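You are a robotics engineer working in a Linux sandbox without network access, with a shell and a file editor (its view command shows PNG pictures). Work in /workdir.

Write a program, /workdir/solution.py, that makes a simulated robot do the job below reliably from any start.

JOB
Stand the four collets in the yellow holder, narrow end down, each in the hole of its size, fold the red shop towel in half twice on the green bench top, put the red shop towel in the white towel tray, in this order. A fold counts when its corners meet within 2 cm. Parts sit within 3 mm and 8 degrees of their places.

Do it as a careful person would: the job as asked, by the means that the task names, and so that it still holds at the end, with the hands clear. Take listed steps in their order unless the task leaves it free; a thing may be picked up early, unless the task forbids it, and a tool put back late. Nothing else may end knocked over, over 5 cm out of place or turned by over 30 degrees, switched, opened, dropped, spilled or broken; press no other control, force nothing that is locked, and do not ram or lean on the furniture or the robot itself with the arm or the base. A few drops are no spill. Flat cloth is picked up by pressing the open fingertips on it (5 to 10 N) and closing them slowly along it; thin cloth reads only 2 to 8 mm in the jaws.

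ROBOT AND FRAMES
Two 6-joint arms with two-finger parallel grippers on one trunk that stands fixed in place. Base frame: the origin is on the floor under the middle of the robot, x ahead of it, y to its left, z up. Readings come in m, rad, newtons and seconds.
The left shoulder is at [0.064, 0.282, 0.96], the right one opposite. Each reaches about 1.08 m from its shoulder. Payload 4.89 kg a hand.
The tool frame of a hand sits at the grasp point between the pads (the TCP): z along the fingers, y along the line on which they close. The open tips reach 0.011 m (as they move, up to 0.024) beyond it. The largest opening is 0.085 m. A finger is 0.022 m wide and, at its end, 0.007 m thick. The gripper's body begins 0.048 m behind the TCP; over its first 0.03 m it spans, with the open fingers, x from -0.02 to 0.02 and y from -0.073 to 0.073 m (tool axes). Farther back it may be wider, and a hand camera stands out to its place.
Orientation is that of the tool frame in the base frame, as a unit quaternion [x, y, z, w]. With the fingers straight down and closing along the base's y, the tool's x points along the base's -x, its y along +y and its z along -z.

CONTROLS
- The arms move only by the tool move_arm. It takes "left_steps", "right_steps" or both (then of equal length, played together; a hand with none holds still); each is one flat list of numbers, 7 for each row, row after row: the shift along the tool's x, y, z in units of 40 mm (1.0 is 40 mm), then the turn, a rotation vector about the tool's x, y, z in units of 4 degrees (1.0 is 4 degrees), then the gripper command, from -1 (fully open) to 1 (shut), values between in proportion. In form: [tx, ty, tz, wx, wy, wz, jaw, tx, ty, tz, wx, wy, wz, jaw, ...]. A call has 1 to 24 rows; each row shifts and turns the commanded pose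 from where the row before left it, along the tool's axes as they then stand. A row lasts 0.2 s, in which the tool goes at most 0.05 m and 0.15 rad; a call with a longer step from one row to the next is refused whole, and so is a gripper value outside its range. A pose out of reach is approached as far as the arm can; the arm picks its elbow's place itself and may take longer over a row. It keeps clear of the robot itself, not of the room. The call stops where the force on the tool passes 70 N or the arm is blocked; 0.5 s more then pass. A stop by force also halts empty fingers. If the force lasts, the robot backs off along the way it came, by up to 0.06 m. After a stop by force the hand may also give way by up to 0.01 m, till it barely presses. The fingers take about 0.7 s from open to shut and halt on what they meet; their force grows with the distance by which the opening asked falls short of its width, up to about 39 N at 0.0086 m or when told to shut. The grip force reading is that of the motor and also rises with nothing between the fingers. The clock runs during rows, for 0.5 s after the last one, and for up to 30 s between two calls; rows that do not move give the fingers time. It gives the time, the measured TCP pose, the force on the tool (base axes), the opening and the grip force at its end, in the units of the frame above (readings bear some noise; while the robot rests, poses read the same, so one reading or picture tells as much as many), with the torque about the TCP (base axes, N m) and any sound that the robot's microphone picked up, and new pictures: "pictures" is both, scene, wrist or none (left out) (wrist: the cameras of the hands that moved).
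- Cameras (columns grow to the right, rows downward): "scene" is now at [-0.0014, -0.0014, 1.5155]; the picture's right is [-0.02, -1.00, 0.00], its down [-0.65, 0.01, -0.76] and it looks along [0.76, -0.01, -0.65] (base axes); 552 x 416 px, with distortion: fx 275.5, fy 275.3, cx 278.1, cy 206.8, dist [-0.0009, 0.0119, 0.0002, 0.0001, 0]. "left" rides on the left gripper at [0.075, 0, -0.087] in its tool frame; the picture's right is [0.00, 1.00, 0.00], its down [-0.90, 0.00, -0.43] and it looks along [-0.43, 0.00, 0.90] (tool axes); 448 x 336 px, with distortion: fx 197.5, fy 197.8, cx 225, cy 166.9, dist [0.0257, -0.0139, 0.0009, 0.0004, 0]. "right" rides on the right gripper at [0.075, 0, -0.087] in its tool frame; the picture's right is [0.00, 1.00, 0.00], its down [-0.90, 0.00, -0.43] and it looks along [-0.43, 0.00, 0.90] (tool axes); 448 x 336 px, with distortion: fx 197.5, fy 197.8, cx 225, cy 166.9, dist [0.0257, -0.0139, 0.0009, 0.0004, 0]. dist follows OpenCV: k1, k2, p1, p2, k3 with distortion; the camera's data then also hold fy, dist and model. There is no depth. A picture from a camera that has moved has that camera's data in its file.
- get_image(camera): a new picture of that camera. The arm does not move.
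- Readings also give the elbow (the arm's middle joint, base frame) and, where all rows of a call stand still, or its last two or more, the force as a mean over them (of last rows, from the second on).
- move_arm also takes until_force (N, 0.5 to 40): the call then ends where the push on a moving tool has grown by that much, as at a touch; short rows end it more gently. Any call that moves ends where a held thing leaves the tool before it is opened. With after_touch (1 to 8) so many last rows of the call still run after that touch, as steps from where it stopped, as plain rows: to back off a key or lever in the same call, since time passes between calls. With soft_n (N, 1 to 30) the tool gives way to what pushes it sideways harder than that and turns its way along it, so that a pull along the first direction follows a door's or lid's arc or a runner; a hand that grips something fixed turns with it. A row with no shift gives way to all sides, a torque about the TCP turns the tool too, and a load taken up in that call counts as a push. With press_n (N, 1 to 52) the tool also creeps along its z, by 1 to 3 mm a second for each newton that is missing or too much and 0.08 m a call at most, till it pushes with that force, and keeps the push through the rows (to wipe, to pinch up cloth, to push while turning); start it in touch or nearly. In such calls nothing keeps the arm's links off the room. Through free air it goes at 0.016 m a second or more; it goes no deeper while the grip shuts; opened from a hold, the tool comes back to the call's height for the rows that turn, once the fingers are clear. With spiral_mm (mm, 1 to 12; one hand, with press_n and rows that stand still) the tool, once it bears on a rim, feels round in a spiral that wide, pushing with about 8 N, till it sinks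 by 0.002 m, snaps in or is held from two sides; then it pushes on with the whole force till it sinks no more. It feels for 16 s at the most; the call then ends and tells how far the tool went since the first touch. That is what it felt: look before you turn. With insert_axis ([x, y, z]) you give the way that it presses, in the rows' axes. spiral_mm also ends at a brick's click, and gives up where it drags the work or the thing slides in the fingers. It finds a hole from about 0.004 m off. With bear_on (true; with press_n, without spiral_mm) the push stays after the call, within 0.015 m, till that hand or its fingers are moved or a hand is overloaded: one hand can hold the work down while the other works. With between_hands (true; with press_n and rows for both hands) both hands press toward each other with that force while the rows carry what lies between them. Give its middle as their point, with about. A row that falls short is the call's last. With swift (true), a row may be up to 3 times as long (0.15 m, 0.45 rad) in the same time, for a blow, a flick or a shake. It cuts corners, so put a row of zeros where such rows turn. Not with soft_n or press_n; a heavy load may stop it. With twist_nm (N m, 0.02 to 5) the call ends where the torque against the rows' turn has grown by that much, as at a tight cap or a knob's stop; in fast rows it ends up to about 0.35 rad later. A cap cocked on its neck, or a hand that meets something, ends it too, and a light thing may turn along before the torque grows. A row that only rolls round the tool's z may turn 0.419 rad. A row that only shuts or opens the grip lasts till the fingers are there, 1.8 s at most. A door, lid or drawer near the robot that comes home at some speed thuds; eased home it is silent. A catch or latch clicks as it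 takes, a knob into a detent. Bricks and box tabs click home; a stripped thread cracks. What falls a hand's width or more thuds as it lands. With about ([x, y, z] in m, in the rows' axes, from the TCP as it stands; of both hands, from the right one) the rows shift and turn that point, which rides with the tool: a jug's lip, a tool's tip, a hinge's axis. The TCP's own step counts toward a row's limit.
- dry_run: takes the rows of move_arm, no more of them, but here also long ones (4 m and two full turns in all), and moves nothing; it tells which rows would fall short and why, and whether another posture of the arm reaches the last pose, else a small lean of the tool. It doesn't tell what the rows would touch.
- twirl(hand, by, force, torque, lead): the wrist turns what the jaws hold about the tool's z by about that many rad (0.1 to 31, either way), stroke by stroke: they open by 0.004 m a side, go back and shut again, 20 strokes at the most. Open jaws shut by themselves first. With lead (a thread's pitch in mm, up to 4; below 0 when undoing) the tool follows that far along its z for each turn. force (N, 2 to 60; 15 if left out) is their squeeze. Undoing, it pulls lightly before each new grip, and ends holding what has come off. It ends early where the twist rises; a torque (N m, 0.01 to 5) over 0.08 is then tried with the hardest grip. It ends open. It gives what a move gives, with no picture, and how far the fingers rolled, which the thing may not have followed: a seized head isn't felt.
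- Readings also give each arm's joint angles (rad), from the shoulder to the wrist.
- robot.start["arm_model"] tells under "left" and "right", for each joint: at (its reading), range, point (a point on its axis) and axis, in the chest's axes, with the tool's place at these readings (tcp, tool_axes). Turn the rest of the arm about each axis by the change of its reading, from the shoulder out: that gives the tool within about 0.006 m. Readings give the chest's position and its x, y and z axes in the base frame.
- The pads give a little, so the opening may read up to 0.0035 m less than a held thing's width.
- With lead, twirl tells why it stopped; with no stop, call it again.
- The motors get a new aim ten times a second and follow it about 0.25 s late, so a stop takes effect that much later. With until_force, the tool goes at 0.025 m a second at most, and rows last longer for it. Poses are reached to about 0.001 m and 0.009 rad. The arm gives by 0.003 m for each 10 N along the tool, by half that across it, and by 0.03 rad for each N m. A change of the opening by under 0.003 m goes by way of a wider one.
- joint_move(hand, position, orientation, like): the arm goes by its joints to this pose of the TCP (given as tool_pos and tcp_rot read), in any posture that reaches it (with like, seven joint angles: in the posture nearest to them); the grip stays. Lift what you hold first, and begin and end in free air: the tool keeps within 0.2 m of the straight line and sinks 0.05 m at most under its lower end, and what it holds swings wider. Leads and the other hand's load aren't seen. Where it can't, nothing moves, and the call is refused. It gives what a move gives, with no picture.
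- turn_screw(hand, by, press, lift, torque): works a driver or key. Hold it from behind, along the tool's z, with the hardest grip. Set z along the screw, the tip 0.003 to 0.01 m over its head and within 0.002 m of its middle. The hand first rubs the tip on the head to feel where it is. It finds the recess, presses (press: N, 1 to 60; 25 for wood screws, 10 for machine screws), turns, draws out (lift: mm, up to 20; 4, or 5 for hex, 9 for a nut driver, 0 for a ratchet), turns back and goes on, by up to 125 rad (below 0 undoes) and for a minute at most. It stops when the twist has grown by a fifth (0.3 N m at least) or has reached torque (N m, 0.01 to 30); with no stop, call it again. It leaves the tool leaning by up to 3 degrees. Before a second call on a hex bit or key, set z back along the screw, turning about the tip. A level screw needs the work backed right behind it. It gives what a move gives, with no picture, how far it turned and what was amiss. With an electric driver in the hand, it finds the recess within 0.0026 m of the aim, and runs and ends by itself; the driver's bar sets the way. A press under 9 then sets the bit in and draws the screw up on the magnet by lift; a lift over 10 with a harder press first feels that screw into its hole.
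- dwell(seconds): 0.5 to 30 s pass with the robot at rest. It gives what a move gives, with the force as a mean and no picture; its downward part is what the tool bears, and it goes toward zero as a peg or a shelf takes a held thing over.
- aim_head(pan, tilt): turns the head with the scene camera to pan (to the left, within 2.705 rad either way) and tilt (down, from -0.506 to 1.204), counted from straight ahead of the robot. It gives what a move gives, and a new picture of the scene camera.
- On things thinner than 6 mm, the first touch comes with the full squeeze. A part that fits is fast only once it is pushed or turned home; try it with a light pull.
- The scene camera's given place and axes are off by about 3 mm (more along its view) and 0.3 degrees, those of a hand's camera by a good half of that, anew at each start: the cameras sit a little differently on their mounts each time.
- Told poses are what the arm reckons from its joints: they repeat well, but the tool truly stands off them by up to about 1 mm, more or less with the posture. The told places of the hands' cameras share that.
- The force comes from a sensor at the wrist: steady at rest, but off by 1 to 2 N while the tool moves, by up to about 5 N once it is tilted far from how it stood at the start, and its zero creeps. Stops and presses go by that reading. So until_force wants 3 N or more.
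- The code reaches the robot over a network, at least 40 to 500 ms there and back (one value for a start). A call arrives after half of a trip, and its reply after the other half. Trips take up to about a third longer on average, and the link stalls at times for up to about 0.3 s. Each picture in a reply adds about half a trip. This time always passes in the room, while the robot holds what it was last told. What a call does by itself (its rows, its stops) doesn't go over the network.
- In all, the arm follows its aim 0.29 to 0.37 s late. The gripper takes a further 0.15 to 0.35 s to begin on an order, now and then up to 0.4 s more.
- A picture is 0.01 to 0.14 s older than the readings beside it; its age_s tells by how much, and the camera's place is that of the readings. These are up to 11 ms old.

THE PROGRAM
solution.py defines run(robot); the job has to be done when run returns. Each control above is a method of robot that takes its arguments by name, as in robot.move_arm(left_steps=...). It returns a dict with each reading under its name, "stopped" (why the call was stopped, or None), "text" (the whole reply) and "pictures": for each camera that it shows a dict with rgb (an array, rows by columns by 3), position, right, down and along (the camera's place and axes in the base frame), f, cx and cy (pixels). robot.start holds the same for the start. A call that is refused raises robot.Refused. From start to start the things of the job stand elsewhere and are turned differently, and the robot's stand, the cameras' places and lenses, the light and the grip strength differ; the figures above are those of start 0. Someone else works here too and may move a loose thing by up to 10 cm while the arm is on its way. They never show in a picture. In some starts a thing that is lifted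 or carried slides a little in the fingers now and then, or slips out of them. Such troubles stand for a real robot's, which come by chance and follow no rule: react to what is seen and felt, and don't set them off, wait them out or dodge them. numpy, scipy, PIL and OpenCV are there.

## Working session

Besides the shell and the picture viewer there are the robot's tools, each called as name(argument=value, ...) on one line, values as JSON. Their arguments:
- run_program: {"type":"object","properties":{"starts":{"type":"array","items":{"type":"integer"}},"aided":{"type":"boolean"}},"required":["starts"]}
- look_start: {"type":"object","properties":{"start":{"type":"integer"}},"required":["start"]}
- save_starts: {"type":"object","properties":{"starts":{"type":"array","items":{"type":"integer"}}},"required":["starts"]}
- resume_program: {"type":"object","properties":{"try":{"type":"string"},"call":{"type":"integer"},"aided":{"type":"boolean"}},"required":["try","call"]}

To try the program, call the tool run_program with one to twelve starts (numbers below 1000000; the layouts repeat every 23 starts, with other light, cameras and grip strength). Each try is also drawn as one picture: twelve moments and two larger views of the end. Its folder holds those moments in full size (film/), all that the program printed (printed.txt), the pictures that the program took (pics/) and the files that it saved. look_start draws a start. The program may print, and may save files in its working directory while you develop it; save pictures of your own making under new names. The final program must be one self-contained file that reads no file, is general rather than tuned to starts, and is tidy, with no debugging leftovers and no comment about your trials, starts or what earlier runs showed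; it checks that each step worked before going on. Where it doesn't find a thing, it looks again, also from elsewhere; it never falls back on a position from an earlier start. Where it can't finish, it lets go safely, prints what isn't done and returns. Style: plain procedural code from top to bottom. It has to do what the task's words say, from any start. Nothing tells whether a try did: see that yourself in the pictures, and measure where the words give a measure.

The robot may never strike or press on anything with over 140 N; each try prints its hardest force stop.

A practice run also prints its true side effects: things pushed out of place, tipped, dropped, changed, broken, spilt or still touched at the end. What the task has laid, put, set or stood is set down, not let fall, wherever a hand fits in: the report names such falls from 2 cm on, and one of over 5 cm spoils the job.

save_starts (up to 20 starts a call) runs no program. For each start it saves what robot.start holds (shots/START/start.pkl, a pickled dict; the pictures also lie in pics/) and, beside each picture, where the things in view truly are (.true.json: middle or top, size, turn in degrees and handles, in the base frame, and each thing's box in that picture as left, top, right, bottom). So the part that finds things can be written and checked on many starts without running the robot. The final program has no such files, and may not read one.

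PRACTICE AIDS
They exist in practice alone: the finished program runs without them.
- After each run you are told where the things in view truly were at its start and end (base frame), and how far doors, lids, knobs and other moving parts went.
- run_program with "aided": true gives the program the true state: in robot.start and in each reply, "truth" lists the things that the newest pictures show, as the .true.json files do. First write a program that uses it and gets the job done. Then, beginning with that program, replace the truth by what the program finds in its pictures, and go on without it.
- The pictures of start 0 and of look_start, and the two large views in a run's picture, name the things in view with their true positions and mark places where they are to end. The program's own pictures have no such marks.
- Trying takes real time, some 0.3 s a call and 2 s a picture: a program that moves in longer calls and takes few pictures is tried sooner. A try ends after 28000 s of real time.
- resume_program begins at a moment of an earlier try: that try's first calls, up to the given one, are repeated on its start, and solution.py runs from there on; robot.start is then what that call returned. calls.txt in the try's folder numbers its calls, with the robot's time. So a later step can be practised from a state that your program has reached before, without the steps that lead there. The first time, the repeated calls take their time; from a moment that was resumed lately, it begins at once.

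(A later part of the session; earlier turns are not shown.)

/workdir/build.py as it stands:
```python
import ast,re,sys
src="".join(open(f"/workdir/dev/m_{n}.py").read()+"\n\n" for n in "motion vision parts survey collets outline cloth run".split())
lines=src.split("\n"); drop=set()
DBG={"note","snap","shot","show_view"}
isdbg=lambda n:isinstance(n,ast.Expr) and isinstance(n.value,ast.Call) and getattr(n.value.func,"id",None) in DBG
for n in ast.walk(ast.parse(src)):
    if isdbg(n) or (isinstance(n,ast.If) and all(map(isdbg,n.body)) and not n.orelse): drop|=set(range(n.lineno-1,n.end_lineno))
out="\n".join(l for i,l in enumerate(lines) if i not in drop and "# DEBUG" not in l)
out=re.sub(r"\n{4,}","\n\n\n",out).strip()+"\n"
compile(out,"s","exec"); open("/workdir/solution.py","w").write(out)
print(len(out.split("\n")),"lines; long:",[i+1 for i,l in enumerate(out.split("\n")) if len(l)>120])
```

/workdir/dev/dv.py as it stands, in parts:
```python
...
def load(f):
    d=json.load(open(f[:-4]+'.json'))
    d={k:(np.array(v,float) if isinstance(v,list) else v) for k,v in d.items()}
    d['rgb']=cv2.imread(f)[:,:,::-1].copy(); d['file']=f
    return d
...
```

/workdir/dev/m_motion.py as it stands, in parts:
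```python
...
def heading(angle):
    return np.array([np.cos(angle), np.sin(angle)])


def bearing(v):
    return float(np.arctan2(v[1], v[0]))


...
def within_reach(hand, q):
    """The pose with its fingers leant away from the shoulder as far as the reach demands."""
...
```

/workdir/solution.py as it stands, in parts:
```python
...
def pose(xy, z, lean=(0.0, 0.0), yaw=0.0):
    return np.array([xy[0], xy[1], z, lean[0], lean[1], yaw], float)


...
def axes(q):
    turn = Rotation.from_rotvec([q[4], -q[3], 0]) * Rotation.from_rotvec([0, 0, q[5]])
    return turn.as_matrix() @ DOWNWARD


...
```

```bash
cd /workdir && cat dev/m_cloth.py
```

```text
# ---------------------------------------------------------------- seeing the towel

def red_cells(pic):
    colours, seen = chart(pic, state["bench"] + 0.002 * (1 + state["folds"]))
    return is_red(cv2.GaussianBlur(colours, (0, 0), 0.8)) & seen & ~is_yellow(colours), seen


def crease_depth(pic, mask):
    """The strongest fine shading well inside the outline: low where the top layer lies smooth."""
    colours, seen = chart(pic, state["bench"] + 0.002 * (1 + state["folds"]))
    light = np.log(colours.sum(2) + 30)
    inner = cv2.erode((mask & seen).astype(np.uint8), disc(0.02)) > 0
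    return np.max(abs(cv2.GaussianBlur(light, (0, 0), 1.5) - cv2.GaussianBlur(light, (0, 0), 4))[inner], initial=0)


def towel_pictures():
    """Two pictures from above and from opposite sides: in the lane by both hands, beside it by one."""
    x, y = state["towel"]
    if abs(y - state["lane"]) < 0.15:
        travel([{hand: within_reach(hand, pose((np.clip(x, 0.7, 0.8), y + 0.1 * SIDE[hand]), state["bench"] + 0.3,
                                               (0, -0.15 * SIDE[hand]), -SIDE[hand] * np.pi / 2))
                 for hand in HANDS}], width=OPEN, rest=1)
        return [picture(hand) for hand in HANDS]
    hand, pics = "left" if y > state["lane"] else "right", []
    park([OTHER[hand]])
    for yaw in (np.pi / 2, -np.pi / 2):
        go(hand, eye_pose(hand, (x, y), 0.26, yaw), width=OPEN, rest=1)
        pics.append(picture(hand))
    return pics


def view_towel():
    """The towel's outline, box and corners; what stands off the bench shows as the difference of two pictures."""
    for again in (False, True):
        if again:
            look_round("towel")
        pics = towel_pictures()
        (a, sees_a), (b, sees_b) = map(red_cells, pics)
        mask = largest_patch((a | ~sees_a) & (b | ~sees_b) & (a | b))
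        if mask.sum() * CELL ** 2 > 0.008 and np.linalg.norm(cells_of(mask).mean(0) - state["towel"]) < 0.15:
            break
    else:
        raise Stuck("cannot see the towel")
    raised = cells_of((a ^ b) & sees_a & sees_b)
    rim = outline_of(mask)
    corners = corners_of(rim)
    for corner in corners:
        spill = np.sum(np.linalg.norm(raised - corner["tip"], axis=1) < 0.04) * CELL ** 2 / 0.08
        corner["doubt"] += max(spill - 0.002, 0) / 0.002
    state["towel"] = cells_of(mask).mean(0)
    view = {"mask": mask, "rim": rim, "corners": corners, "box": box_around(rim, 0),
            "creased": max(crease_depth(pic, mask) for pic in pics)}
    show_view(view, pics)
    return view


def still_there(view, hands):
    """Whether the cameras of these hands show no bare bench where the towel was seen."""
    inner = cv2.erode(view["mask"].astype(np.uint8), disc(0.015)) > 0
    bare = [np.sum(bare_cells(picture(hand), state["bench"]) & inner) * CELL ** 2 for hand in hands]
    if max(bare) > 0.0002: note(" bare", bare)
    return max(bare) < 0.0005


def corner_close_up(pic, tip, inward, within):
    """The tip of the towel's corner near the place given; that place itself where the corner does not show well."""
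    red = red_cells(pic)[0] & (np.linalg.norm(chart_points(0)[..., :2] - tip, axis=2) < within + 0.06)
    corners = corners_of(outline_of(largest_patch(red)), 30) if largest_patch(red).sum() > 400 else []
    near = [corner for corner in corners
            if np.linalg.norm(corner["tip"] - tip) < within and corner["inward"] @ inward > 0.85 and corner["doubt"] < 7]
    note(" tip", tip, [(corner["tip"], round(corner["doubt"], 1)) for corner in near])
    return min(near, key=lambda corner: corner["doubt"])["tip"] if near else tip


def short_hem(view):
    """The left and right corner of a straight short hem that faces the robot more than not, or None."""
    hems = []
    for a, b in itertools.permutations(view["corners"], 2):
        run = (b["index"] - a["index"]) % len(view["rim"]) * 0.001
        line = a["tip"] - b["tip"]
        if (abs(np.linalg.norm(line) - SHORT) < 0.03 and run < SHORT + 0.03 and unit(line)[1] > 0.4
                and a["doubt"] + b["doubt"] < 9):
            hems.append((a, b))
    return min(hems, key=lambda hem: hem[0]["doubt"] + hem[1]["doubt"], default=None)


def is_folded(view, folds):
    """Whether the outline is the full rectangle of a towel folded so often with its corners together."""
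    over = 2 * view["box"]["half"] - SIZES[folds]
    filled = view["mask"].sum() * CELL ** 2 / np.prod(2 * view["box"]["half"])
    note(" folded?", folds, over, filled, view["creased"])
    return -0.005 < over[0] < 0.02 and -0.005 < over[1] < 0.016 and filled > 0.88 and view["creased"] < 0.15


# ---------------------------------------------------------------- spreading and sliding the towel

def holds_cloth(hand):
    return 0.0006 < opening(hand) < 0.02 and state["jaws"][hand] == 0


def lift_hands(hands, height):
    travel([{hand: within_reach(hand, shifted(where(hand), height * UP)) for hand in hands}], step=0.02)


def pinch_pose(hand, corner):
    """Cost and pose of the easiest way to set both open fingertips on the corner, one behind the other."""
    spot, best = corner["tip"] + PLEAT_INSET * corner["inward"], (np.inf, None)
    deeper = np.clip((state["front"] + 0.03 - spot[0]) / max(corner["inward"][0], 0.1), 0, 0.06)
    spot = spot + deeper * corner["inward"]
    if spot[0] < state["front"] + 0.025 or outside_box(state["holder"], spot) < 0.02 or abs(outside_box(state["tray"], spot)) < 0.025:
        return best
    for flip, twist, lean in itertools.product((1, -1), (0, 0.25, -0.25, 0.5, -0.5), np.arange(-0.5, 0.51, 0.125)):
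        yaw = wrap(bearing(corner["inward"]) + flip * np.pi / 2 + twist)
        cost = 2 * abs(twist) + abs(lean) + 8 * lean ** 2 + 40 * deeper + 0.05 * abs(yaw + SIDE[hand] * 1.2)
        q = pose(spot, state["bench"] + 0.011 * abs(np.sin(lean)) - tip_shortfall(PLEAT), lean * heading(yaw), yaw)
        if (cost < best[0] and abs(yaw) < 2.6 and reaches(hand, shifted(q, 0.05 * UP), 0.02)
                and headroom(hand, q) > 0.01 and finger_room(q, PLEAT, state["obstacles"]) > 0.006):
            best = (cost, q)
    return best


def pinch(view, hand, q):
    """Presses the open fingertips on the cloth, closes them slowly along it and lifts; a weak hold is set down again."""
    go(hand, within_reach(hand, shifted(q, 0.12 * UP)), shifted(q, 0.08 * UP), width=PLEAT, rest=1)
    if not still_there(view, [hand]):
        return
    go(hand, shifted(q, 0.035 * UP), step=0.02)
    go(hand, shifted(q, -0.008 * UP), step=0.0035, until_force=4)
    here = where(hand)
    if here[2] > q[2] + 0.018:
        lift_hands([hand], 0.08)
        return
    widths = [PLEAT] * 4 + list(np.linspace(PLEAT, 0.008, 9)[1:]) + [0.008] * 3 + [0] * 4
    play({hand: [here] * len(widths)}, {hand: widths}, press_n=7, insert_axis=(axes(here).T @ -UP).tolist())
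    squeeze([hand])
    note("pinch", hand, q, here[2], opening(hand), state["reading"][hand + "_grip_force"])
    lift_hands([hand], 0.07)
    note(" lifted", opening(hand), state["reading"][hand + "_grip_force"])
    firm = opening(hand) > 0.0018 and state["reading"][hand + "_grip_force"] > 10
    if holds_cloth(hand) and not firm and len(state["tried"]) < 4:
        go(hand, shifted(q, 0.015 * UP), step=0.005, until_force=4)
        set_jaws([hand], PLEAT)
        lift_hands([hand], 0.08)


def drag_over_edge(hand):
    """Lets the towel hang from the hand in front of the bench and draws it over the edge, which opens it."""
    front, length = state["front"], np.hypot(SHORT, LONG) - 0.04
    yaw = np.pi / 2 * np.sign(where(hand)[5])

    def at(x, height):
        return within_reach(hand, pose((x, state["lane"]), state["bench"] + height, yaw=yaw))

    end = max(x for x in np.arange(0.8, front + 0.06 + length, 0.005)
              if reaches(hand, at(x, 0.015)) and np.linalg.norm(at(x, 0.015)[3:5]) < 0.8)
    rest = front + 0.06 + length - end
    for poses, step in (([at(np.clip(state["towel"][0], 0.72, 0.85), 0.28), at(front + 0.06, length + 0.02)], 0.035),
                        ([at(front - 0.08, length), at(front - 0.08, 0.2), at(front - 0.07, 0.04)], 0.035),
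                        ([at(x, 0.03) for x in np.linspace(front + 0.1, end, 4)], 0.025),
                        ([at(end - 0.01, 0.03 + 1.5 * rest), at(end, 0.015)], 0.025)):
        if holds_cloth(hand):
            go(hand, *poses, step=step)
    set_jaws([hand], PLEAT)
    lift_hands([hand], 0.08)
    state.update(towel=np.array([0.82, state["lane"]]), dragged=True, tried=[])


def press_along(view, stations):
    """Sets the fingertips on the cloth at the first station and slides it through the others; tells whether it did."""
    hands = list(stations[0])
    travel([{hand: within_reach(hand, shifted(q, 0.08 * UP)) for hand, q in stations[0].items()}], width=0.02, rest=1)
    if view is not None and not still_there(view, hands):
        return False
    travel([{hand: shifted(q, 0.02 * UP) for hand, q in stations[0].items()}], step=0.02)
    for hand, q in stations[0].items():
        go(hand, shifted(q, -0.01 * UP), step=0.0025, until_force=3)
    rise = {hand: where(hand)[2] - state["bench"] for hand in hands}
    travel([{hand: shifted(q, rise[hand] * UP) for hand, q in poses.items()} for poses in stations[:1] * 2 + stations],
           step=0.012, turn=0.08, press_n=5)
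    note("slide", [stations[-1][hand] - stations[0][hand] for hand in hands], list(rise.values()))
    lift_hands(hands, 0.04)
    return True


def faces_edge(corner):
    return corner["tip"][0] < state["front"] + 0.11 and corner["inward"][0] > 0.8


def way_to_edge(view, hand, corner):
    """Poses that slide the corner up to the bench's edge, or from there over it; None where that way is not free."""
    spot = corner["tip"] + LEAD * corner["inward"]
    goal = np.array([state["front"] + LEAD + (-EDGE_GAP - CORNER_BITE if faces_edge(corner) else 0.04),
                     np.clip(corner["tip"][1], state["lane"] - 0.1, state["lane"] + 0.1)])
    path = np.linspace(spot, goal, 12)
    ahead = path[np.linalg.norm(path - spot, axis=1) > LEAD + 0.02]
    if (spot[0] < state["front"] + 0.012 or corner["inward"][0] < -0.3
            or any(view["mask"][row, col] for col, row in to_cells(ahead).astype(int))
            or min(outside_box(state[name], path).min() for name in ("holder", "tray")) < 0.05):
        return None
    return [within_reach(hand, pose(xy, state["bench"], yaw=yaw))
            for xy, yaw in zip(path, np.linspace(bearing(corner["inward"]), 0, 12))]


def draw_out(view):
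    """Takes the towel by its likeliest corner and draws it out; after a drag that is mostly the one that trailed.

    A pleat leaves a crease, so the corner is slid over the bench's edge and gripped flat wherever that can be done.
    """
    choices = []
    for corner, hand in itertools.product(view["corners"], HANDS):
        track = None if state["layered"] else way_to_edge(view, hand, corner)
        cost, q = (np.linalg.norm(track[0][3:5]) - SIDE[hand] * track[0][1] - 3, None) if track else pinch_pose(hand, corner)
        tried = sum(np.linalg.norm(corner["tip"] - tip) < 0.02 for tip in state["tried"])
        trailed = state["dragged"] and corner["tip"][0] < view["rim"][:, 0].min() + 0.01
        choices.append((cost + corner["doubt"] + 2 * tried - 3 * trailed, hand, corner, track, q))
    cost, hand, corner, track, q = min(choices, key=lambda choice: choice[0], default=[np.inf] * 5)
    if cost == np.inf:
        raise Stuck("cannot get hold of the towel")
    state["tried"].append(corner["tip"])
    park([OTHER[hand]])
    if not track:
        pinch(view, hand, q)
    elif press_along(view, [{hand: q} for q in track]):
        state["towel"] = state["towel"] + (track[-1] - track[0])[:2] / 2
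        if faces_edge(corner) and grip_overhang({hand: edge_pose(hand, track[-1][1], 0)}):
            lift_from_edge(hand)
    if holds_cloth(hand):
        state["layered"] = track is not None and opening(hand) > 0.0022
        drag_over_edge(hand)


def slide(view, spots, pivot, goal, turn):
    """With fingertips on two spots, brings the towel's pivot to the goal and turns it about that; tells whether it did."""
    def track(yaw, tilt):
        stations = []
        for part in np.linspace(0, 1, 6):
            spin = np.c_[heading(part * turn), across(heading(part * turn))]
            left, right = (pivot + part * (goal - pivot) + spin @ (spot - pivot) for spot in spots)
            stations.append({hand: within_reach(hand, pose(xy, state["bench"], -SIDE[hand] * tilt * unit(left - right),
                                                           bearing(left - right) - np.pi / 2 - SIDE[hand] * yaw))
                             for hand, xy in zip(HANDS, (left, right))})
        return stations

    def room(stations):
        return min(min(0.025, gap_between(poses), *(headroom(hand, q) + 0.015 for hand, q in poses.items()))
                   for poses in stations)

    return press_along(view, max((track(yaw, tilt) for tilt in (0, 0.15, 0.3) for yaw in (0, np.pi / 2)), key=room))


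def slide_hem(view, left, right, x, inset=0.035):
    """Brings the towel's near edge, given by its ends, square across the lane at x."""
    along, inset = unit(left - right), min(inset, np.linalg.norm(left - right) / 2 - 0.05)
    spots = [end - side * inset * along - 0.05 * across(along) for end, side in ((left, 1), (right, -1))]
    return slide(view, spots, (left + right) / 2, np.array([x, state["lane"]]), wrap(np.pi / 2 - bearing(along)))


def line_up_spread(view):
    """Gives the ends of a short hem that lies flat and square near the bench's edge, or makes one move towards that.

    The side to which the halved towel will lie open is chosen so that the corner last dragged by ends lowest.
    """
    hem = short_hem(view)
    if hem is not None:
        left, right = (corner["tip"] for corner in hem)
        if abs(left[0] - right[0]) > 0.03 or np.linalg.norm((left + right) / 2 - [state["front"] + 0.04, state["lane"]]) > 0.03:
            if abs(left[0] - right[0]) > 0.08:
                state["open side"] = np.sign(left[0] - right[0])
            slide_hem(view, left, right, state["front"] + 0.035, 0.05)
            return None
        if all(corner["doubt"] < 4.5 for corner in hem) and abs(np.linalg.norm(left - right) - SHORT) < 0.017:
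            return left, right
    draw_out(view)
    return None


def line_up_folded(view):
    """Gives the near ends of the folded towel once it lies lengthwise in the lane, or turns it towards that."""
    middle, axis, half = (view["box"][key] for key in ("middle", "axis", "half"))
    goal, turn = np.array([state["front"] + 0.04 + half[0], state["lane"]]), -bearing(axis)
    if abs(turn) < 0.12 and np.linalg.norm(middle - goal) < 0.025:
        ends = [middle - (half[0] - 0.002) * axis + side * (half[1] - 0.002) * across(axis) for side in (1, -1)]
        return [next((corner["tip"] for corner in view["corners"] if np.linalg.norm(corner["tip"] - end) < 0.012), end)
                for end in ends]
    if abs(turn) > 1.1:
        turn = (-0.8 if state["folds"] == 1 else 0.8) * state["open side"]
    slide(view, [middle + side * 0.75 * half[1] * heading(np.pi / 2 - turn / 2) for side in (1, -1)], middle, goal, turn)
    return None


# ---------------------------------------------------------------- taking the towel at the bench's edge

def edge_pose(hand, y, splay):
    """The flattest pose in which the hand meets the bench's front edge, with its wrist swung outward by the splay."""
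    for lean in np.arange(1.45, 0.9, -0.02):
        q = pose((state["front"] - EDGE_GAP, y), state["bench"] + 0.001, lean * heading(-SIDE[hand] * splay),
                 -SIDE[hand] * (np.pi / 2 + splay))
        if reaches(hand, shifted(q, [-0.03, 0, -0.01]), 0.005):
            break
    return q


def grip_overhang(poses):
    """Lifts the jutting cloth with the lower finger and shuts the upper one on it; after a miss it is slid back.

    The jaws draw back a little as they shut, which strokes a curled corner flat. Four layers are first bent
    upward as they will be when laid down, so that they don't shift against each other then.
    """
    def lower_pad_at(x, z, width=0.055):
        return {hand: shifted(q, [x, 0, z] + axes(q) @ [0, np.sign(axes(q)[2, 1]) * width / 2, tip_shortfall(width)])
                for hand, q in poses.items()}

    def narrow(xs, z, widths):
        play({hand: [lower_pad_at(x, z, width)[hand] for x, width in zip(xs, widths)] for hand in poses},
             {hand: [*widths[1:], widths[-1]] for hand in poses})

    travel([lower_pad_at(-0.035, 0.06), lower_pad_at(-0.04, -0.033)], width=0.055)
    travel([lower_pad_at(0.001, -0.033)], step=0.015)
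    travel([lower_pad_at(0.001, -0.02), lower_pad_at(-0.005, -0.011), lower_pad_at(-0.009, 0)], step=0.005)
    slot = 0.01 + 0.002 * state["folds"]
    if state["folds"] < 2:
        narrow([-0.009] * 9, 0, [*np.linspace(0.055, slot, 7), slot, slot])
        travel([lower_pad_at(0.002, -0.002, slot), lower_pad_at(0, -0.002, slot)], step=0.004)
    else:
        poses = {hand: pose(q, q[2], unit(q[3:5]), q[5]) for hand, q in poses.items()}
        travel([lower_pad_at(0.004, 0.003)], turn=0.08)
        narrow([0.004] * 4 + [*np.linspace(0.004, -0.003, 6)], 0.002, [*np.linspace(0.055, 0.009, 8), 0.009, 0.009])
    snap("jaws", *poses)
    squeeze(poses)
    note("gripped", [(opening(hand), state["reading"][hand + "_grip_force"]) for hand in poses])
    if all(map(holds_cloth, poses)):
        return True
    set_jaws(poses, 0.03, rest=2)
    travel([lower_pad_at(-0.04, -0.012, 0.03), lower_pad_at(-0.04, 0.08)], step=0.02)
    middle = np.array([state["front"] + 0.07, np.mean([q[1] for q in poses.values()])])
    slide(None, [middle + [0, 0.05], middle - [0, 0.05]], middle, middle + [0.06, 0], 0)
    return False


def carry(stations, step):
    """Takes the hands that hold the towel through the stations; tells whether they all still hold it."""
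    for _ in range(2):
        if not all(map(holds_cloth, stations[0])) or not travel(stations, step=step, rest=1):
            break
    return all(map(holds_cloth, stations[0]))


def lift_from_edge(hand):
    """Raises the corner held at the bench's edge to above the bench."""
    start = where(hand)
    return carry([{hand: pose(start[:2] + [x, 0], state["bench"] + height, (lean, 0), start[5])}
                  for x, height, lean in ((0.015, 0.055, 1.1), (0.08, 0.165, 0.6), (0.16, 0.27, 0.15))], 0.015)


def release(hands, way):
    """Opens the jaws so that only the finger on the side given moves away, and never downward; then lifts the hands."""
    widths = list(np.linspace(0, 0.045, 8)[1:]) + [0.045] * 3
    tracks = {}
    for hand in hands:
        q = where(hand)
        slope = abs(axes(q)[2, 1])
        tracks[hand] = [shifted(q, np.r_[way, slope + 4 * width] * width / 2) for width in [0, 0] + widths[:-2]]
    play(tracks, {hand: [max(width, 0.009) for width in widths] for hand in hands})
    lift_hands(hands, 0.05)


def after_slip():
    """Frees the hands; one that still holds the towel first draws it onto the bench."""
    for hand in HANDS:
        if not holds_cloth(hand):
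            go(hand, shifted(where(hand), [-0.02, 0, 0.06]), width=OPEN)
            park([hand])
    for hand in filter(holds_cloth, HANDS):
        lift_hands([hand], 0.06)
        drag_over_edge(hand)
    look_round("towel")
    state.update(layered=state["folds"] > 0, folds=0)


# ---------------------------------------------------------------- steps 2 and 3: folding and stowing

def fold(width):
    """Takes the two jutting corners and lays them on the opposite two.

    The open towel is first hung in front of the bench and drawn flat over its edge, and is folded back towards
    the robot. The halved one, whose layers are to stay together, stays on the bench and is folded away from it.
    """
    for splay in np.arange(0, 0.4, 0.04):
        poses = {hand: edge_pose(hand, state["lane"] + SIDE[hand] * (width / 2 - INSET), splay) for hand in HANDS}
        if gap_between(poses) > 0.06:
            break
    if not grip_overhang(poses):
        return
    front, span = state["front"], where("left")[1] - where("right")[1] - 0.002
    half = SIZES[state["folds"]][0] / 2
    way = 1 if state["folds"] else -1
    origin, ahead = np.array([front + (0.07 + half if way > 0 else 0.035), state["lane"]]), heading(0)

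    def at(x, height, lean=0.0):
        return {hand: within_reach(hand, pose(origin + x * ahead + SIDE[hand] * span / 2 * across(ahead),
                                              state["bench"] + height, lean * ahead - SIDE[hand] * splay * across(ahead),
                                              bearing(ahead) - SIDE[hand] * (np.pi / 2 + splay * lean / 2))) for hand in HANDS}

    def arc(degrees, lean=0.0):
        x, height = (half - 0.028) * heading(np.radians(degrees))
        return at(-way * (half + x), height, -way * lean)

    def far_hem(within):
        left, right = (corner_close_up(picture(hand), origin + SIDE[hand] * (span / 2 + INSET) * across(ahead),
                                       unit(-way * ahead - SIDE[hand] * across(ahead)), within) for hand in HANDS)
        return (left + right) / 2, across(unit(right - left))

    edge = front - origin[0]
    if way < 0:
        held = (carry([at(edge - 0.03, 0.1, 1.1), at(edge - 0.06, LONG - 0.02, 0.2), at(edge - 0.09, LONG - 0.07)], 0.035)
                and carry([at(edge - 0.07, 0.04)], 0.035)
                and carry([at(edge + half, 0.03), at(edge + LONG - 0.012, 0.08)], 0.025)
                and carry([arc(degrees) for degrees in (50, 70, 90, 105)], 0.02))
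    else:
        held = carry([at(edge - 0.02, 0.04, 1.0), at(edge - 0.015, 0.085, 0.5), arc(70, -0.2), arc(90), arc(105)], 0.015)
    lean, height, tab = (0.25, 0.024, 0.025) if state["folds"] else (0.2, 0.016, 0.027)
    if held:
        origin, ahead = far_hem(0.05)
        snap("target", *HANDS, size=2)
        held = carry([at(-way * (tab + 0.9 * (above - height)), above, -way * lean)
                      for above in (0.57 * half, 0.035)], 0.015)
    if held:
        origin, ahead = far_hem(0.02)
        held = carry([at(-way * tab, height, -way * lean)], 0.01)
    if not held:
        after_slip()
        return
    note(" forces", force("left"), force("right"))
    snap("down", *HANDS)
    release(HANDS, way * ahead)
    snap("free", *HANDS)
    state.update(folds=state["folds"] + 1, towel=origin - way * half / 2 * ahead, dragged=False)


def stow(view, corner):
    """Turns the corner where the four layers end over the bench's edge, takes it and lays the towel into the tray."""
    tray, floor, middle = state["tray"], state["bench"] + TRAY_FLOOR, view["box"]["middle"]
    turn, half = wrap(np.pi - bearing(corner - middle)), np.hypot(SHORT, LONG) / 4
    if not slide(view, [middle + side * 0.055 * heading(np.pi / 2 - turn / 2) for side in (1, -1)], corner,
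                 np.array([state["front"] - EDGE_GAP - CORNER_BITE, state["lane"]]), turn):
        return
    park(["left"])
    if not grip_overhang({"right": edge_pose("right", state["lane"], 0)}):
        return
    free = 2 * half - CORNER_BITE

    def ahead():
        return heading(bearing(tray["axis"]) - state["open side"] * np.arctan2(SHORT, LONG))

    def at(x, height, lean=0.15):
        return {"right": within_reach("right", pose(tray["middle"] + x * ahead(), floor + height, lean * ahead(),
                                                    bearing(ahead()) + np.pi / 2))}

    held = lift_from_edge("right") and carry([at(half, free + 0.06)], 0.02)
    if held:
        follow_tray()
        park(["left"])
        snap("hang", "right", size=2)
        held = (carry([at(half + 0.015, free + 0.05)], 0.02)
                and carry([at(half + 0.015, free + 0.012), at(half - 0.025, free - 0.01, 0.4),
                           at(half - 0.65 * free, 0.5 * free, 0.7)], 0.01))
        snap("half", "right", size=2)
        held = held and carry([at(CORNER_BITE + 0.012 - half, 0.045, 0.8), at(CORNER_BITE + 0.006 - half, 0.02, 0.7)], 0.008)
    if not held:
        after_slip()
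        return
    note(" forces", force("right"))
    snap("down", "right", size=2)
    release(["right"], -ahead())
    snap("free", "right", size=2)
    state["towel"] = tray["middle"]


def fold_and_stow_towel():
    """Looks at the towel before each move, so that whatever went wrong is taken up again from where it stands."""
    for _ in range(MOVES):
        view = view_towel()
        if state["folds"] and not is_folded(view, state["folds"]):
            state.update(folds=0, layered=True)
        outside = outside_box(state["tray"], view["rim"])
        if state["folds"] == 2 and outside.max() < 0:
            return
        if np.median(outside) < 0.02:
            state["folds"] = 0
        ends = line_up_folded(view) if state["folds"] else line_up_spread(view)
        if ends is not None and state["folds"] == 2:
            stow(view, ends[0] if state["open side"] > 0 else ends[1])
        elif ends is not None and slide_hem(view, *ends, state["front"] - OVERHANG):
            fold(np.linalg.norm(ends[0] - ends[1]))
    raise Stuck("the towel does not stay folded")
```

```bash
cd /workdir && cat dev/m_run.py dev/m_survey.py dev/e21.py; cat mk.sh S.sh
```

```text
# ---------------------------------------------------------------- the job

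def let_go():
    """Sets whatever is still held down on the bench, opens the jaws and takes the arms aside."""
    holders = [hand for hand in HANDS if state["jaws"][hand] == 0 and opening(hand) > 0.0006]
    if holders:
        lift_hands(holders, 0.06)
        middle = np.mean([where(hand)[1] for hand in holders])
        down = {hand: pose((state["front"] + 0.18, state["lane"] + where(hand)[1] - middle), state["bench"] + 0.004,
                           yaw=where(hand)[5]) for hand in holders}
        travel([{hand: within_reach(hand, shifted(q, 0.45 * UP)) for hand, q in down.items()},
                {hand: within_reach(hand, shifted(q, 0.06 * UP)) for hand, q in down.items()}], step=0.03)
        travel([{hand: within_reach(hand, q) for hand, q in down.items()}], step=0.004, until_force=4)
        set_jaws(holders, 0.06, rest=2)
    lift_hands(HANDS, 0.08)
    set_jaws(HANDS, OPEN)
    park(HANDS)


def run(robot):
    state.clear()
    state.update({"robot": robot, "reading": robot.start, "jaws": dict.fromkeys(HANDS, OPEN), "camera error": {},
                  "bench": BENCH_HEIGHT, "collets": {}, "met": set(), "folds": 0, "dragged": False,
                  "layered": False, "open side": 1, "tried": []})
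    begin(robot)  # DEBUG
    to_do = ["stand the collets in the holder", "fold the towel twice and put it in the tray"]
    try:
        survey()
        note("lane", state["lane"], state["front"], state["bench"])
        stand_collets()
        first = to_do.pop(0)
        fold_and_stow_towel()
        to_do = [first]
        park(HANDS)
        seat_collets(unseated_collets())
        print("Done: the collets stand in the holder and the folded towel lies in the tray.")
        note("DONE")
    except (Stuck, robot.Refused) as trouble:
        print(f"Not done: {'; '.join(to_do)} ({trouble}).")
        note("STUCK", trouble)
    let_go()


# ---------------------------------------------------------------- the bench and what stands on it

def hull_of(mask):
    hull = np.zeros(mask.shape, np.uint8)
    if mask.any():
        cv2.fillConvexPoly(hull, cv2.convexHull(cv2.findNonZero(mask.astype(np.uint8))), 1)
    return hull


def box_around(points, height):
    """Middle, long axis and half sizes of the smallest box round the points."""
    corners = cv2.boxPoints(cv2.minAreaRect(points.astype(np.float32))).astype(float)
    sides = sorted((corners[1] - corners[0], corners[2] - corners[1]), key=np.linalg.norm, reverse=True)
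    return {"middle": corners.mean(0), "axis": unit(sides[0]) * (1 if sides[0][0] > 0 else -1), "height": height,
            "half": np.linalg.norm(sides, axis=1) / 2}


def box_points(box, step, inset=0.0):
    """A grid over the box's top, and which of its points lie on the rim."""
    a, b = np.meshgrid(*(np.linspace(inset - half, half - inset, int(2 * (half - inset) / step) + 2) for half in box["half"]))
    flat = box["middle"] + np.outer(a, box["axis"]) + np.outer(b, across(box["axis"]))
    rim = (abs(a) > a.max() - 1e-6) | (abs(b) > b.max() - 1e-6)
    return np.c_[flat, np.full(len(flat), state["bench"] + box["height"])], rim.ravel()


def outside_box(box, points):
    """How far the points lie outside the box, seen from above; less than zero inside."""
    over = abs((np.asarray(points)[..., :2] - box["middle"]) @ np.c_[box["axis"], across(box["axis"])]) - box["half"]
    return np.linalg.norm(np.maximum(over, 0), axis=-1) + np.minimum(over.max(-1), 0)


def solid_patch(mask):
    return largest_patch(cv2.morphologyEx(largest_patch(mask).astype(np.uint8), cv2.MORPH_OPEN, disc(0.012)))


def read_scene(pic):
    """The bench's front, the holder, the tray and the towel's middle, as far as the head's picture shows them."""
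    colours, seen = chart(pic, state["bench"] + TRAY_HEIGHT)
    green = is_green(colours) & seen
    if green.sum() < 5000:
        return {}
    plain = np.median(colours[green], 0)
    green = solid_patch(green & (colours[..., 1] > 0.75 * plain[1]))
    bench = (hull_of(green) > 0) & seen
    bright = (colours[..., ::2] > 1.3 * plain[::2]).all(2)
    yellow = is_yellow(colours)
    holder, tray, towel = (cells_of(solid_patch(mask & bench))
                           for mask in (yellow, bright & ~yellow & ~is_green(colours), is_red(colours) & ~bright))
    found = {"front": np.percentile(cells_of(green)[:, 0], 1) + 0.02, "top": bench, "bare": green} if green.any() else {}
    if len(holder) * CELL ** 2 > 0.008:
        found["holder"] = box_around(holder, HOLDER_HEIGHT)
    if len(tray) * CELL ** 2 > 0.04:
        found["tray"] = box_around(tray, TRAY_HEIGHT)
    if len(towel):
        found["towel"] = towel.mean(0)
    return found


def look_round(*wanted):
    """With the arms out of the way, the head looks until it has seen the things named."""
    park(HANDS)
    found = {}
    for pan, tilt in ((0, 0.72), (-0.4, 0.7), (0.4, 0.7), (0, 0.95)):
        state["reading"] = state["robot"].aim_head(pan=pan, tilt=tilt)
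        found = {**read_scene(state["reading"]["pictures"]["scene"]), **found}
        if all(name in found for name in wanted):
            state.update({name: found[name] for name in wanted})
            return
    raise Stuck("cannot see the " + ", the ".join(name for name in wanted if name not in found))


def note_obstacles(but=None):
    """Balls along the rims of holder and tray and over the collets."""
    balls = []
    for name in ("holder", "tray"):
        points, rim = box_points(state[name], 0.008, 0.004)
        balls += [np.r_[point - 0.004 * UP, 0.004] for point in points[rim]]
    for kind, (middle, axis) in state["collets"].items():
        radius, length = COLLETS[kind]["width"] / 2, COLLETS[kind]["length"]
        balls += [np.r_[middle + part * length * axis, radius] for part in (0.25, -0.1) if kind != but]
    state["obstacles"] = np.array(balls)


def eye_pose(hand, xy, height, yaw):
    """A pose whose fingers point at the place from so high above the bench."""
    q = within_reach(hand, pose(xy, state["bench"] + height, yaw=yaw))
    return within_reach(hand, shifted(q, -0.5 * height * q[3:5]))


def measure_bench():
    """Touches the bench beside the holder for its height and looks at its front edge from close by."""
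    y = state["holder"]["middle"][1] - 0.15
    go("left", eye_pose("left", (state["front"], y), 0.12, -np.pi / 2), width=OPEN, rest=1)
    pic = picture("left")
    colours, seen = chart(pic, state["bench"])
    room = cv2.distanceTransform((is_green(cv2.GaussianBlur(colours, (0, 0), 1)) & seen).astype(np.uint8), cv2.DIST_L2, 3)
    room[chart_points(0)[..., 0] > state["front"] + 0.15] = 0
    spot = pose(cells_of(room == room.max())[0], state["bench"], yaw=-np.pi / 2)
    go("left", shifted(spot, 0.1 * UP), shifted(spot, 0.04 * UP), width=0.02, rest=1)
    if not go("left", shifted(spot, -0.04 * UP), step=0.0025, until_force=4):
        raise Stuck("cannot feel the bench")
    note("touch", where("left"), force("left"))
    state["bench"] = where("left")[2] + tip_shortfall(0.02)
    go("left", shifted(where("left"), 0.1 * UP))
    xs = state["front"] + np.arange(-0.06, 0.06, 0.0005)
    strip = sample(pic, np.array([[[x, y + dy, state["bench"]] for x in xs] for dy in np.arange(0, 0.1, 0.002)]))
    r, g, b = np.median(shares(strip), 1)
    state["front"] = xs[np.argmax(ndimage.gaussian_filter1d(2 * g - r - b, 4, order=1))]


def view_holes(hand, height, shift, yaw):
    """Where a hand's camera sees the holes, and how those places hang on an error in its own; None if it sees none."""
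    holder = state["holder"]
    go(hand, eye_pose(hand, holder["middle"] + shift * holder["axis"], HOLDER_HEIGHT + height, yaw), width=OPEN, rest=1)
    pic = picture(hand)
    holes, own = holes_in(pic, box_points(holder, 0.0015, 0.01)[0]), camera_axes(pic).T
    if holes is None:
        return None
    return holes[:, :3], [own - np.outer(sight / sight[2], own[2]) for sight in holes[:, :3] - pic["position"]]


def measure_holes():
    """Looks at the holes from four places; what brings those views together is the left camera's error."""
    holder = state["holder"]
    for height in (0.065, 0.08, 0.1):
        views = [view_holes("left", height, 0.035 * end, bearing(holder["axis"]) + side * np.pi / 2)
                 for side, end in ((1, -1), (1, 1), (-1, 1), (-1, -1))]
        if all(views) and np.ptp([view[0] for view in views], axis=0).max() < 0.015:
            break
    else:
        raise Stuck("cannot see the holder's four holes")
    seen, moves = map(np.array, zip(*views))
    error = np.linalg.pinv((moves - moves.mean(0)).reshape(-1, 3)) @ (seen - seen.mean(0)).ravel()
    holes = (seen - moves @ error).mean(0)
    note("camera", error, (seen - moves @ error).std(0).max(), holes[:, :2].ravel())
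    line = (holes[-1] - holes[0])[:2]
    holder.update(middle=holes[0, :2] + line / 2, axis=unit(line) * np.sign(line @ holder["axis"]))
    state["holes"], state["camera error"]["left"] = dict(zip(COLLETS, holes)), error


def match_right_camera():
    """Takes the right camera's error from where it sees the holes."""
    park(["left"])
    view = view_holes("right", 0.1, 0, -2.2)
    if view:
        off, moves = (view[0] - list(state["holes"].values())).ravel(), np.vstack(view[1])
        error = np.linalg.pinv(moves) @ off
        note("camera", error, abs(moves @ error - off).max(), where("right"))
        if abs(moves @ error - off).max() < 0.0015:
            state["camera error"]["right"] = error


def tray_from_above(pic, tray):
    """The tray's box by its far and its long sides, or None; its near side may show against the floor."""
    colours, seen = chart(pic, state["bench"] + TRAY_HEIGHT)
    seen &= chart_points(0)[..., 0] > state["front"] + 0.025
    off = outside_box(tray, chart_points(0))
    zones = seen & (off < -0.04), seen & (off > 0.02) & (off < 0.04)
    if not all(zone.any() for zone in zones):
        return None
    tint = np.log((colours[..., 0] + 10) / (colours[..., 1] + 10))
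    inner, outer = (np.median(tint[zone]) for zone in zones)
    white = seen & (off < 0.025) & (abs(tint - inner) < 0.6 * (inner - outer))
    points = cells_of(solid_patch(cv2.morphologyEx(white.astype(np.uint8), cv2.MORPH_CLOSE, disc(0.006))))
    box = box_around(points, TRAY_HEIGHT) if len(points) else None
    if box is None or (abs(box["half"] - TRAY_HALF) > [0.015, 0.005]).any():
        return None
    return {**box, "middle": box["middle"] + box["axis"] * (box["half"] - TRAY_HALF)[0], "half": TRAY_HALF}


def measure_tray():
    """Takes the tray's place from two opposite views above it, and the lane that is free between tray and holder."""
    tray, views = state["tray"], []
    for turn in (-np.pi / 2, np.pi / 2):
        go("right", eye_pose("right", tray["middle"], 0.24, bearing(tray["axis"]) + turn), width=OPEN, rest=1)
        views.append(tray_from_above(picture("right"), tray))
    note("tray", [view and view["middle"] for view in views])
    if all(view is not None for view in views):
        tray.update({key: (views[0][key] + views[1][key]) / 2 for key in tray})
    low = box_points(tray, 0.02)[0][:, 1].max()
    high = box_points(state["holder"], 0.02)[0][:, 1].min()
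    spare = max((high - low) / 2 - 0.215, 0)
    state["lane"] = (low + high) / 2 + np.clip(-(low + high) / 2, -spare, spare)
    note_obstacles()


def follow_tray():
    """With the right hand above it, puts the tray's box where both cameras show bench all round and none inside."""
    tray = state["tray"]
    way = unit(tray["middle"] - [0.75, state["lane"] + 0.1])
    go("left", within_reach("left", pose(tray["middle"] - 0.33 * way, state["bench"] + 0.25, 0.6 * way, bearing(way))),
       width=OPEN, rest=1)
    green = np.any([bare_cells(picture(hand), state["bench"] + TRAY_HEIGHT) for hand in HANDS], 0).astype(np.float32)
    far = np.linalg.norm(chart_points(0)[..., :2] - tray["middle"], axis=2) > 0.13
    around = tray["middle"] - np.moveaxis(np.mgrid[-140:141, -140:141], 0, -1) * CELL
    fits = []
    for turn in np.radians(np.arange(-30, 31, 3)):
        axis = heading(bearing(tray["axis"]) + turn)
        off = outside_box({**tray, "axis": axis}, around)
        score = cv2.filter2D(green, -1, ((off > 0) & (off < 0.015)) - 3.0 * (off < 0))
        score[far] = -np.inf
        fits.append((score.max(), cells_of(score == score.max())[0], axis))
    _, middle, axis = max(fits, key=lambda fit: fit[0])
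    note("follow", middle - tray["middle"], bearing(axis) - bearing(tray["axis"]), _)
    if np.linalg.norm(middle - tray["middle"]) > 0.012 or axis @ tray["axis"] < 0.99:
        tray.update(middle=middle, axis=axis)
        note_obstacles()


def survey():
    look_round("front", "top", "bare", "holder", "tray", "towel")
    measure_bench()
    measure_holes()
    match_right_camera()
    measure_tray()
    park(["right"])
_begin=begin
def begin(robot):
    _begin(robot); k=int(round(robot.start["left_tool_pos"][0]*1e4))%len(VARIANTS); globals().update(VARIANTS[k]); log("X var",k)
cd /workdir/dev; cat m_motion.py m_vision.py m_parts.py m_survey.py m_collets.py m_outline.py m_cloth.py dbg.py "$@" > ../solution.py; python3 -m py_compile ../solution.py
# S.sh dir : one-line-per-event digest
python3 - "$@" <<'P'
import re,sys,glob
for a in sys.argv[1:]:
  for d in sorted(glob.glob(f'/workdir/runs/{a}' if '_' in a else f'/workdir/runs/{a}*'),key=lambda d:int(d.split('start')[-1])):
    out=[]
    for l in open(d+'/log.txt'):
        w=l.split(); t=w[0]; k=w[1] if len(w)>1 else ''
        m=re.search(r' d ([\d ]+)$',l.strip()); D=list(map(int,m.group(1).split())) if m else None
        dd='' if not D or max(D)==0 else (f'{max(D)}' if max(D)<130 else f'{D[0]},{D[1]}' if max(D[:2])<70 else '')
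        if k=='VIEW': out.append(f'V{w[2]}@{w[4]}'+(f'({dd})' if dd else ''))
        elif k=='T' and w[2] in('free','jaws','hang','half','down') and dd and not (w[2]=='down' and max(D)>130): out.append(f'{w[2]}({dd})')
        elif k=='pinch': out.append('pinch'+w[2][0]+'%.1f/%.0f'%(1000*float(w[-2]),float(w[-1])))
        elif k=='folded?': n=[float(x) for x in re.findall(r'-?\d*\.\d*',l)]; out.append('[%.0f %.0f %.2f%s]'%(n[0]*1000,n[1]*1000,n[2],''.join(' %.3g'%x for x in n[3:])))
        elif k=='!!': out.append(f'!!{t}:'+('slip' if 'left the tool' in l else 'short'+re.search(r'\[.*?\]',l).group(0) if 'None' in l else l[l.index('!!')+3:][:70]))
        elif k in('STUCK','DONE','bare','follow','spiral','right','X'): out.append(re.sub(r'\s+',' ',' '.join(w[1:]))[:(12 if k=='right' else 60)])
    print(d.split('/')[-1],' '.join(out),'t',t)
P
```

```bash
cd /workdir && python3 -c "
import pickle,glob
f=sorted(glob.glob('shots/*/start.pkl'))[0]
s=pickle.load(open(f,'rb'))
print(s['arm_model']['right'])
"
```

```text
{'at': [0.07121, 0.08535, 0.0, 1.78652, 1.87169, 1.57132, 0.07051], 'range': [[-2.96706, 2.96706], [-1.65806, 1.95477], [0.0, 0.0], [0.03491, 2.86234], [-1.15192, 4.76475], [-2.96706, 2.96706], [-3.05433, 3.05433]], 'point': [[0.06, -0.42, 0.0], [0.0502, -0.2824, 0.0], [0.0502, -0.2824, 0.0], [0.0956, -0.4104, 0.4235], [0.469, -0.3838, 0.3072], [0.46, -0.2571, 0.3072], [0.5597, -0.25, 0.2072]], 'axis': [[0.0, 0.0, 1.0], [-0.0712, 0.9975, 0.0], [0.0, 0.0, 0.0], [-0.0712, 0.9975, 0.0], [0.0712, -0.9975, 0.0], [-0.9975, -0.0712, 0.0002], [-0.0002, -0.0005, -1.0]], 'slides': [False, False, False, False, False, False, False], 'tcp': [0.5597, -0.2501, 0.0651], 'tool_axes': [[-1.0, -0.0008, 0.0002], [-0.0008, 1.0, -0.0005], [-0.0002, -0.0005, -1.0]]}
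```

```bash
cd /workdir && python3 build.py && cat > dev/ik.py <<'E'
import pickle,glob,json,sys
import numpy as np
from scipy.spatial.transform import Rotation as R
from scipy.optimize import least_squares
sys.path.insert(0,'/workdir')
import solution as S
s=pickle.load(open(sorted(glob.glob('/workdir/shots/*/start.pkl'))[0],'rb'))
def fk(hand,q):
    m=s['arm_model'][hand]; p=np.array(m['tcp'],float); A=np.array(m['tool_axes'],float).T
    for k in range(6,-1,-1):
        r=R.from_rotvec(np.array(m['axis'][k])*(q[k]-m['at'][k])).as_matrix(); o=np.array(m['point'][k])
        p=o+r@(p-o); A=r@A
    return p+[0,0,0.96],A
def ik(hand,pose,q0):
    A=S.axes(pose); p=pose[:3]-S.TIP*A[:,2]
    def f(q):
        a,B=fk(hand,q); return np.r_[a-p,0.3*R.from_matrix(A.T@B).as_rotvec(),q[2]]
    r=least_squares(f,q0); return r.x,np.linalg.norm(r.fun)
def path(hand,poses,q0=None,n=6):
    q=np.array(s['arm_model'][hand]['at']) if q0 is None else q0; out=[]
    for a,b in zip(poses,poses[1:]):
        for p in np.linspace(a,b,n)[1:]:
            q,e=ik(hand,p,q); out.append(np.r_[q,e])
    return np.array(out)
if __name__=='__main__':
    np.set_printoptions(precision=2,suppress=True,linewidth=200)
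    for st in range(23):
        f=glob.glob(f'/workdir/shots/{st}/pics/*scene*.true.json')+glob.glob(f'/workdir/shots/{st}/*scene*.true.json')
        if not f: continue
        t=json.load(open(f[0])); t=t if isinstance(t,list) else t.get('things',t)
        if st==0: print(str(t)[:600])
        break
E
python3 dev/ik.py; ls shots/0 shots/0/*
```

```text
1535 lines; long: [495, 497, 509, 513, 536, 565, 612, 811, 923, 926, 930, 1086, 1124, 1137, 1223, 1244, 1277, 1298, 1410, 1411, 1424, 1429, 1471]
[{'name': 'large collet', 'centre': [0.672, 0.079, 0.763], 'size': [0.041, 0.041, 0.046], 'yaw': 126.0, 'tilt': 0, 'foot_top_z': [0.74, 0.786], 'box': [247, 237, 258, 252]}, {'name': 'medium collet', 'centre': [0.766, 0.313, 0.76], 'size': [0.033, 0.033, 0.04], 'yaw': 34.0, 'tilt': 0, 'foot_top_z': [0.74, 0.78], 'box': [188, 221, 198, 233]}, {'name': 'small collet', 'centre': [0.831, 0.218, 0.757], 'size': [0.026, 0.026, 0.034], 'yaw': -157.0, 'tilt': 0, 'foot_top_z': [0.74, 0.774], 'box': [217, 212, 223, 220]}, {'name': 'tiny collet', 'centre': [0.978, 0.296, 0.756], 'size': [0.021, 0.021, 0.
shots/0/start.pkl

shots/0:
pics
start.pkl

shots/0/pics:
000_left.json
000_left.png
000_left.true.json
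000_right.json
000_right.png
000_right.true.json
000_scene.json
000_scene.png
000_scene.true.json
```

```bash
cd /workdir && cat > dev/ik2.py <<'E'
from ik import *
np.set_printoptions(precision=2,suppress=True,linewidth=200)
for st in range(23):
    t=json.load(open(f'/workdir/shots/{st}/pics/000_scene.true.json'))
    tr=[x for x in t if 'tray' in x['name']][0]
    mid=np.array(tr['centre'][:2]); yaw=np.radians(tr['yaw'])+(np.pi/2 if tr['size'][1]>tr['size'][0] else 0)
    yaw=(yaw+np.pi/2)%np.pi-np.pi/2
    res=[]
    for side,g in ((1,1),(-1,1),(-1,-1)):
        half=np.hypot(S.SHORT,S.LONG)/4; free=2*half-0.032; ah=S.heading(yaw-side*np.arctan2(S.SHORT,S.LONG))
        at=lambda x,h,l=0.15:S.within_reach('right',S.pose(mid+x*ah,0.744+h,l*ah,S.bearing(ah)+g*np.pi/2))
        P=[S.pose((0.56,-0.25),1.0),S.pose((0.77,-0.05),1.01,(0.15,0),g*np.pi/2),at(half,free+0.06),at(half-0.025,free-0.01,0.4),at(half-0.65*free,0.5*free,0.7),at(0.044-half,0.045,0.8),at(0.038-half,0.02,0.7)]
        o=path('right',P)[5:]
        res.append(f"j7 {o[:,6].min():.2f}..{o[:,6].max():.2f} j5 {o[:,4].max():.2f} lean0 {np.linalg.norm(P[2][3:5]):.2f}")
    print(st,mid,round(np.degrees(yaw)),' | '.join(res))
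E
cd dev && python3 ik2.py
```

```text
Traceback (most recent call last):
  File "/workdir/dev/ik2.py", line 5, in <module>
    tr=[x for x in t if 'tray' in x['name']][0]
                                  ~^^^^^^^^
TypeError: string indices must be integers, not 'str'
```

```bash
cd /workdir/dev && sed -i "s|    tr=\[x for x in t if|    t=t if isinstance(t,list) else t['things']\n    tr=[x for x in t if|" ik2.py && python3 ik2.py
```

```text
Traceback (most recent call last):
  File "/workdir/dev/ik2.py", line 6, in <module>
    tr=[x for x in t if 'tray' in x['name']][0]
       ~~~~~~~~~~~~~~~~~~~~~~~~~~~~~~~~~~~~~^^^
IndexError: list index out of range
```

```bash
cd /workdir && python3 -c "
import json
t=json.load(open('shots/0/pics/000_scene.true.json'))
print(t.keys())
for k,v in t.items():
    if k!='things': print(k,str(v)[:900])
print([x['name'] for x in t['things']])
"
```

```text
dict_keys(['time_s', 'things'])
time_s 0.0
['large collet', 'medium collet', 'small collet', 'tiny collet', 'red shop towel', 'green bench top']
```

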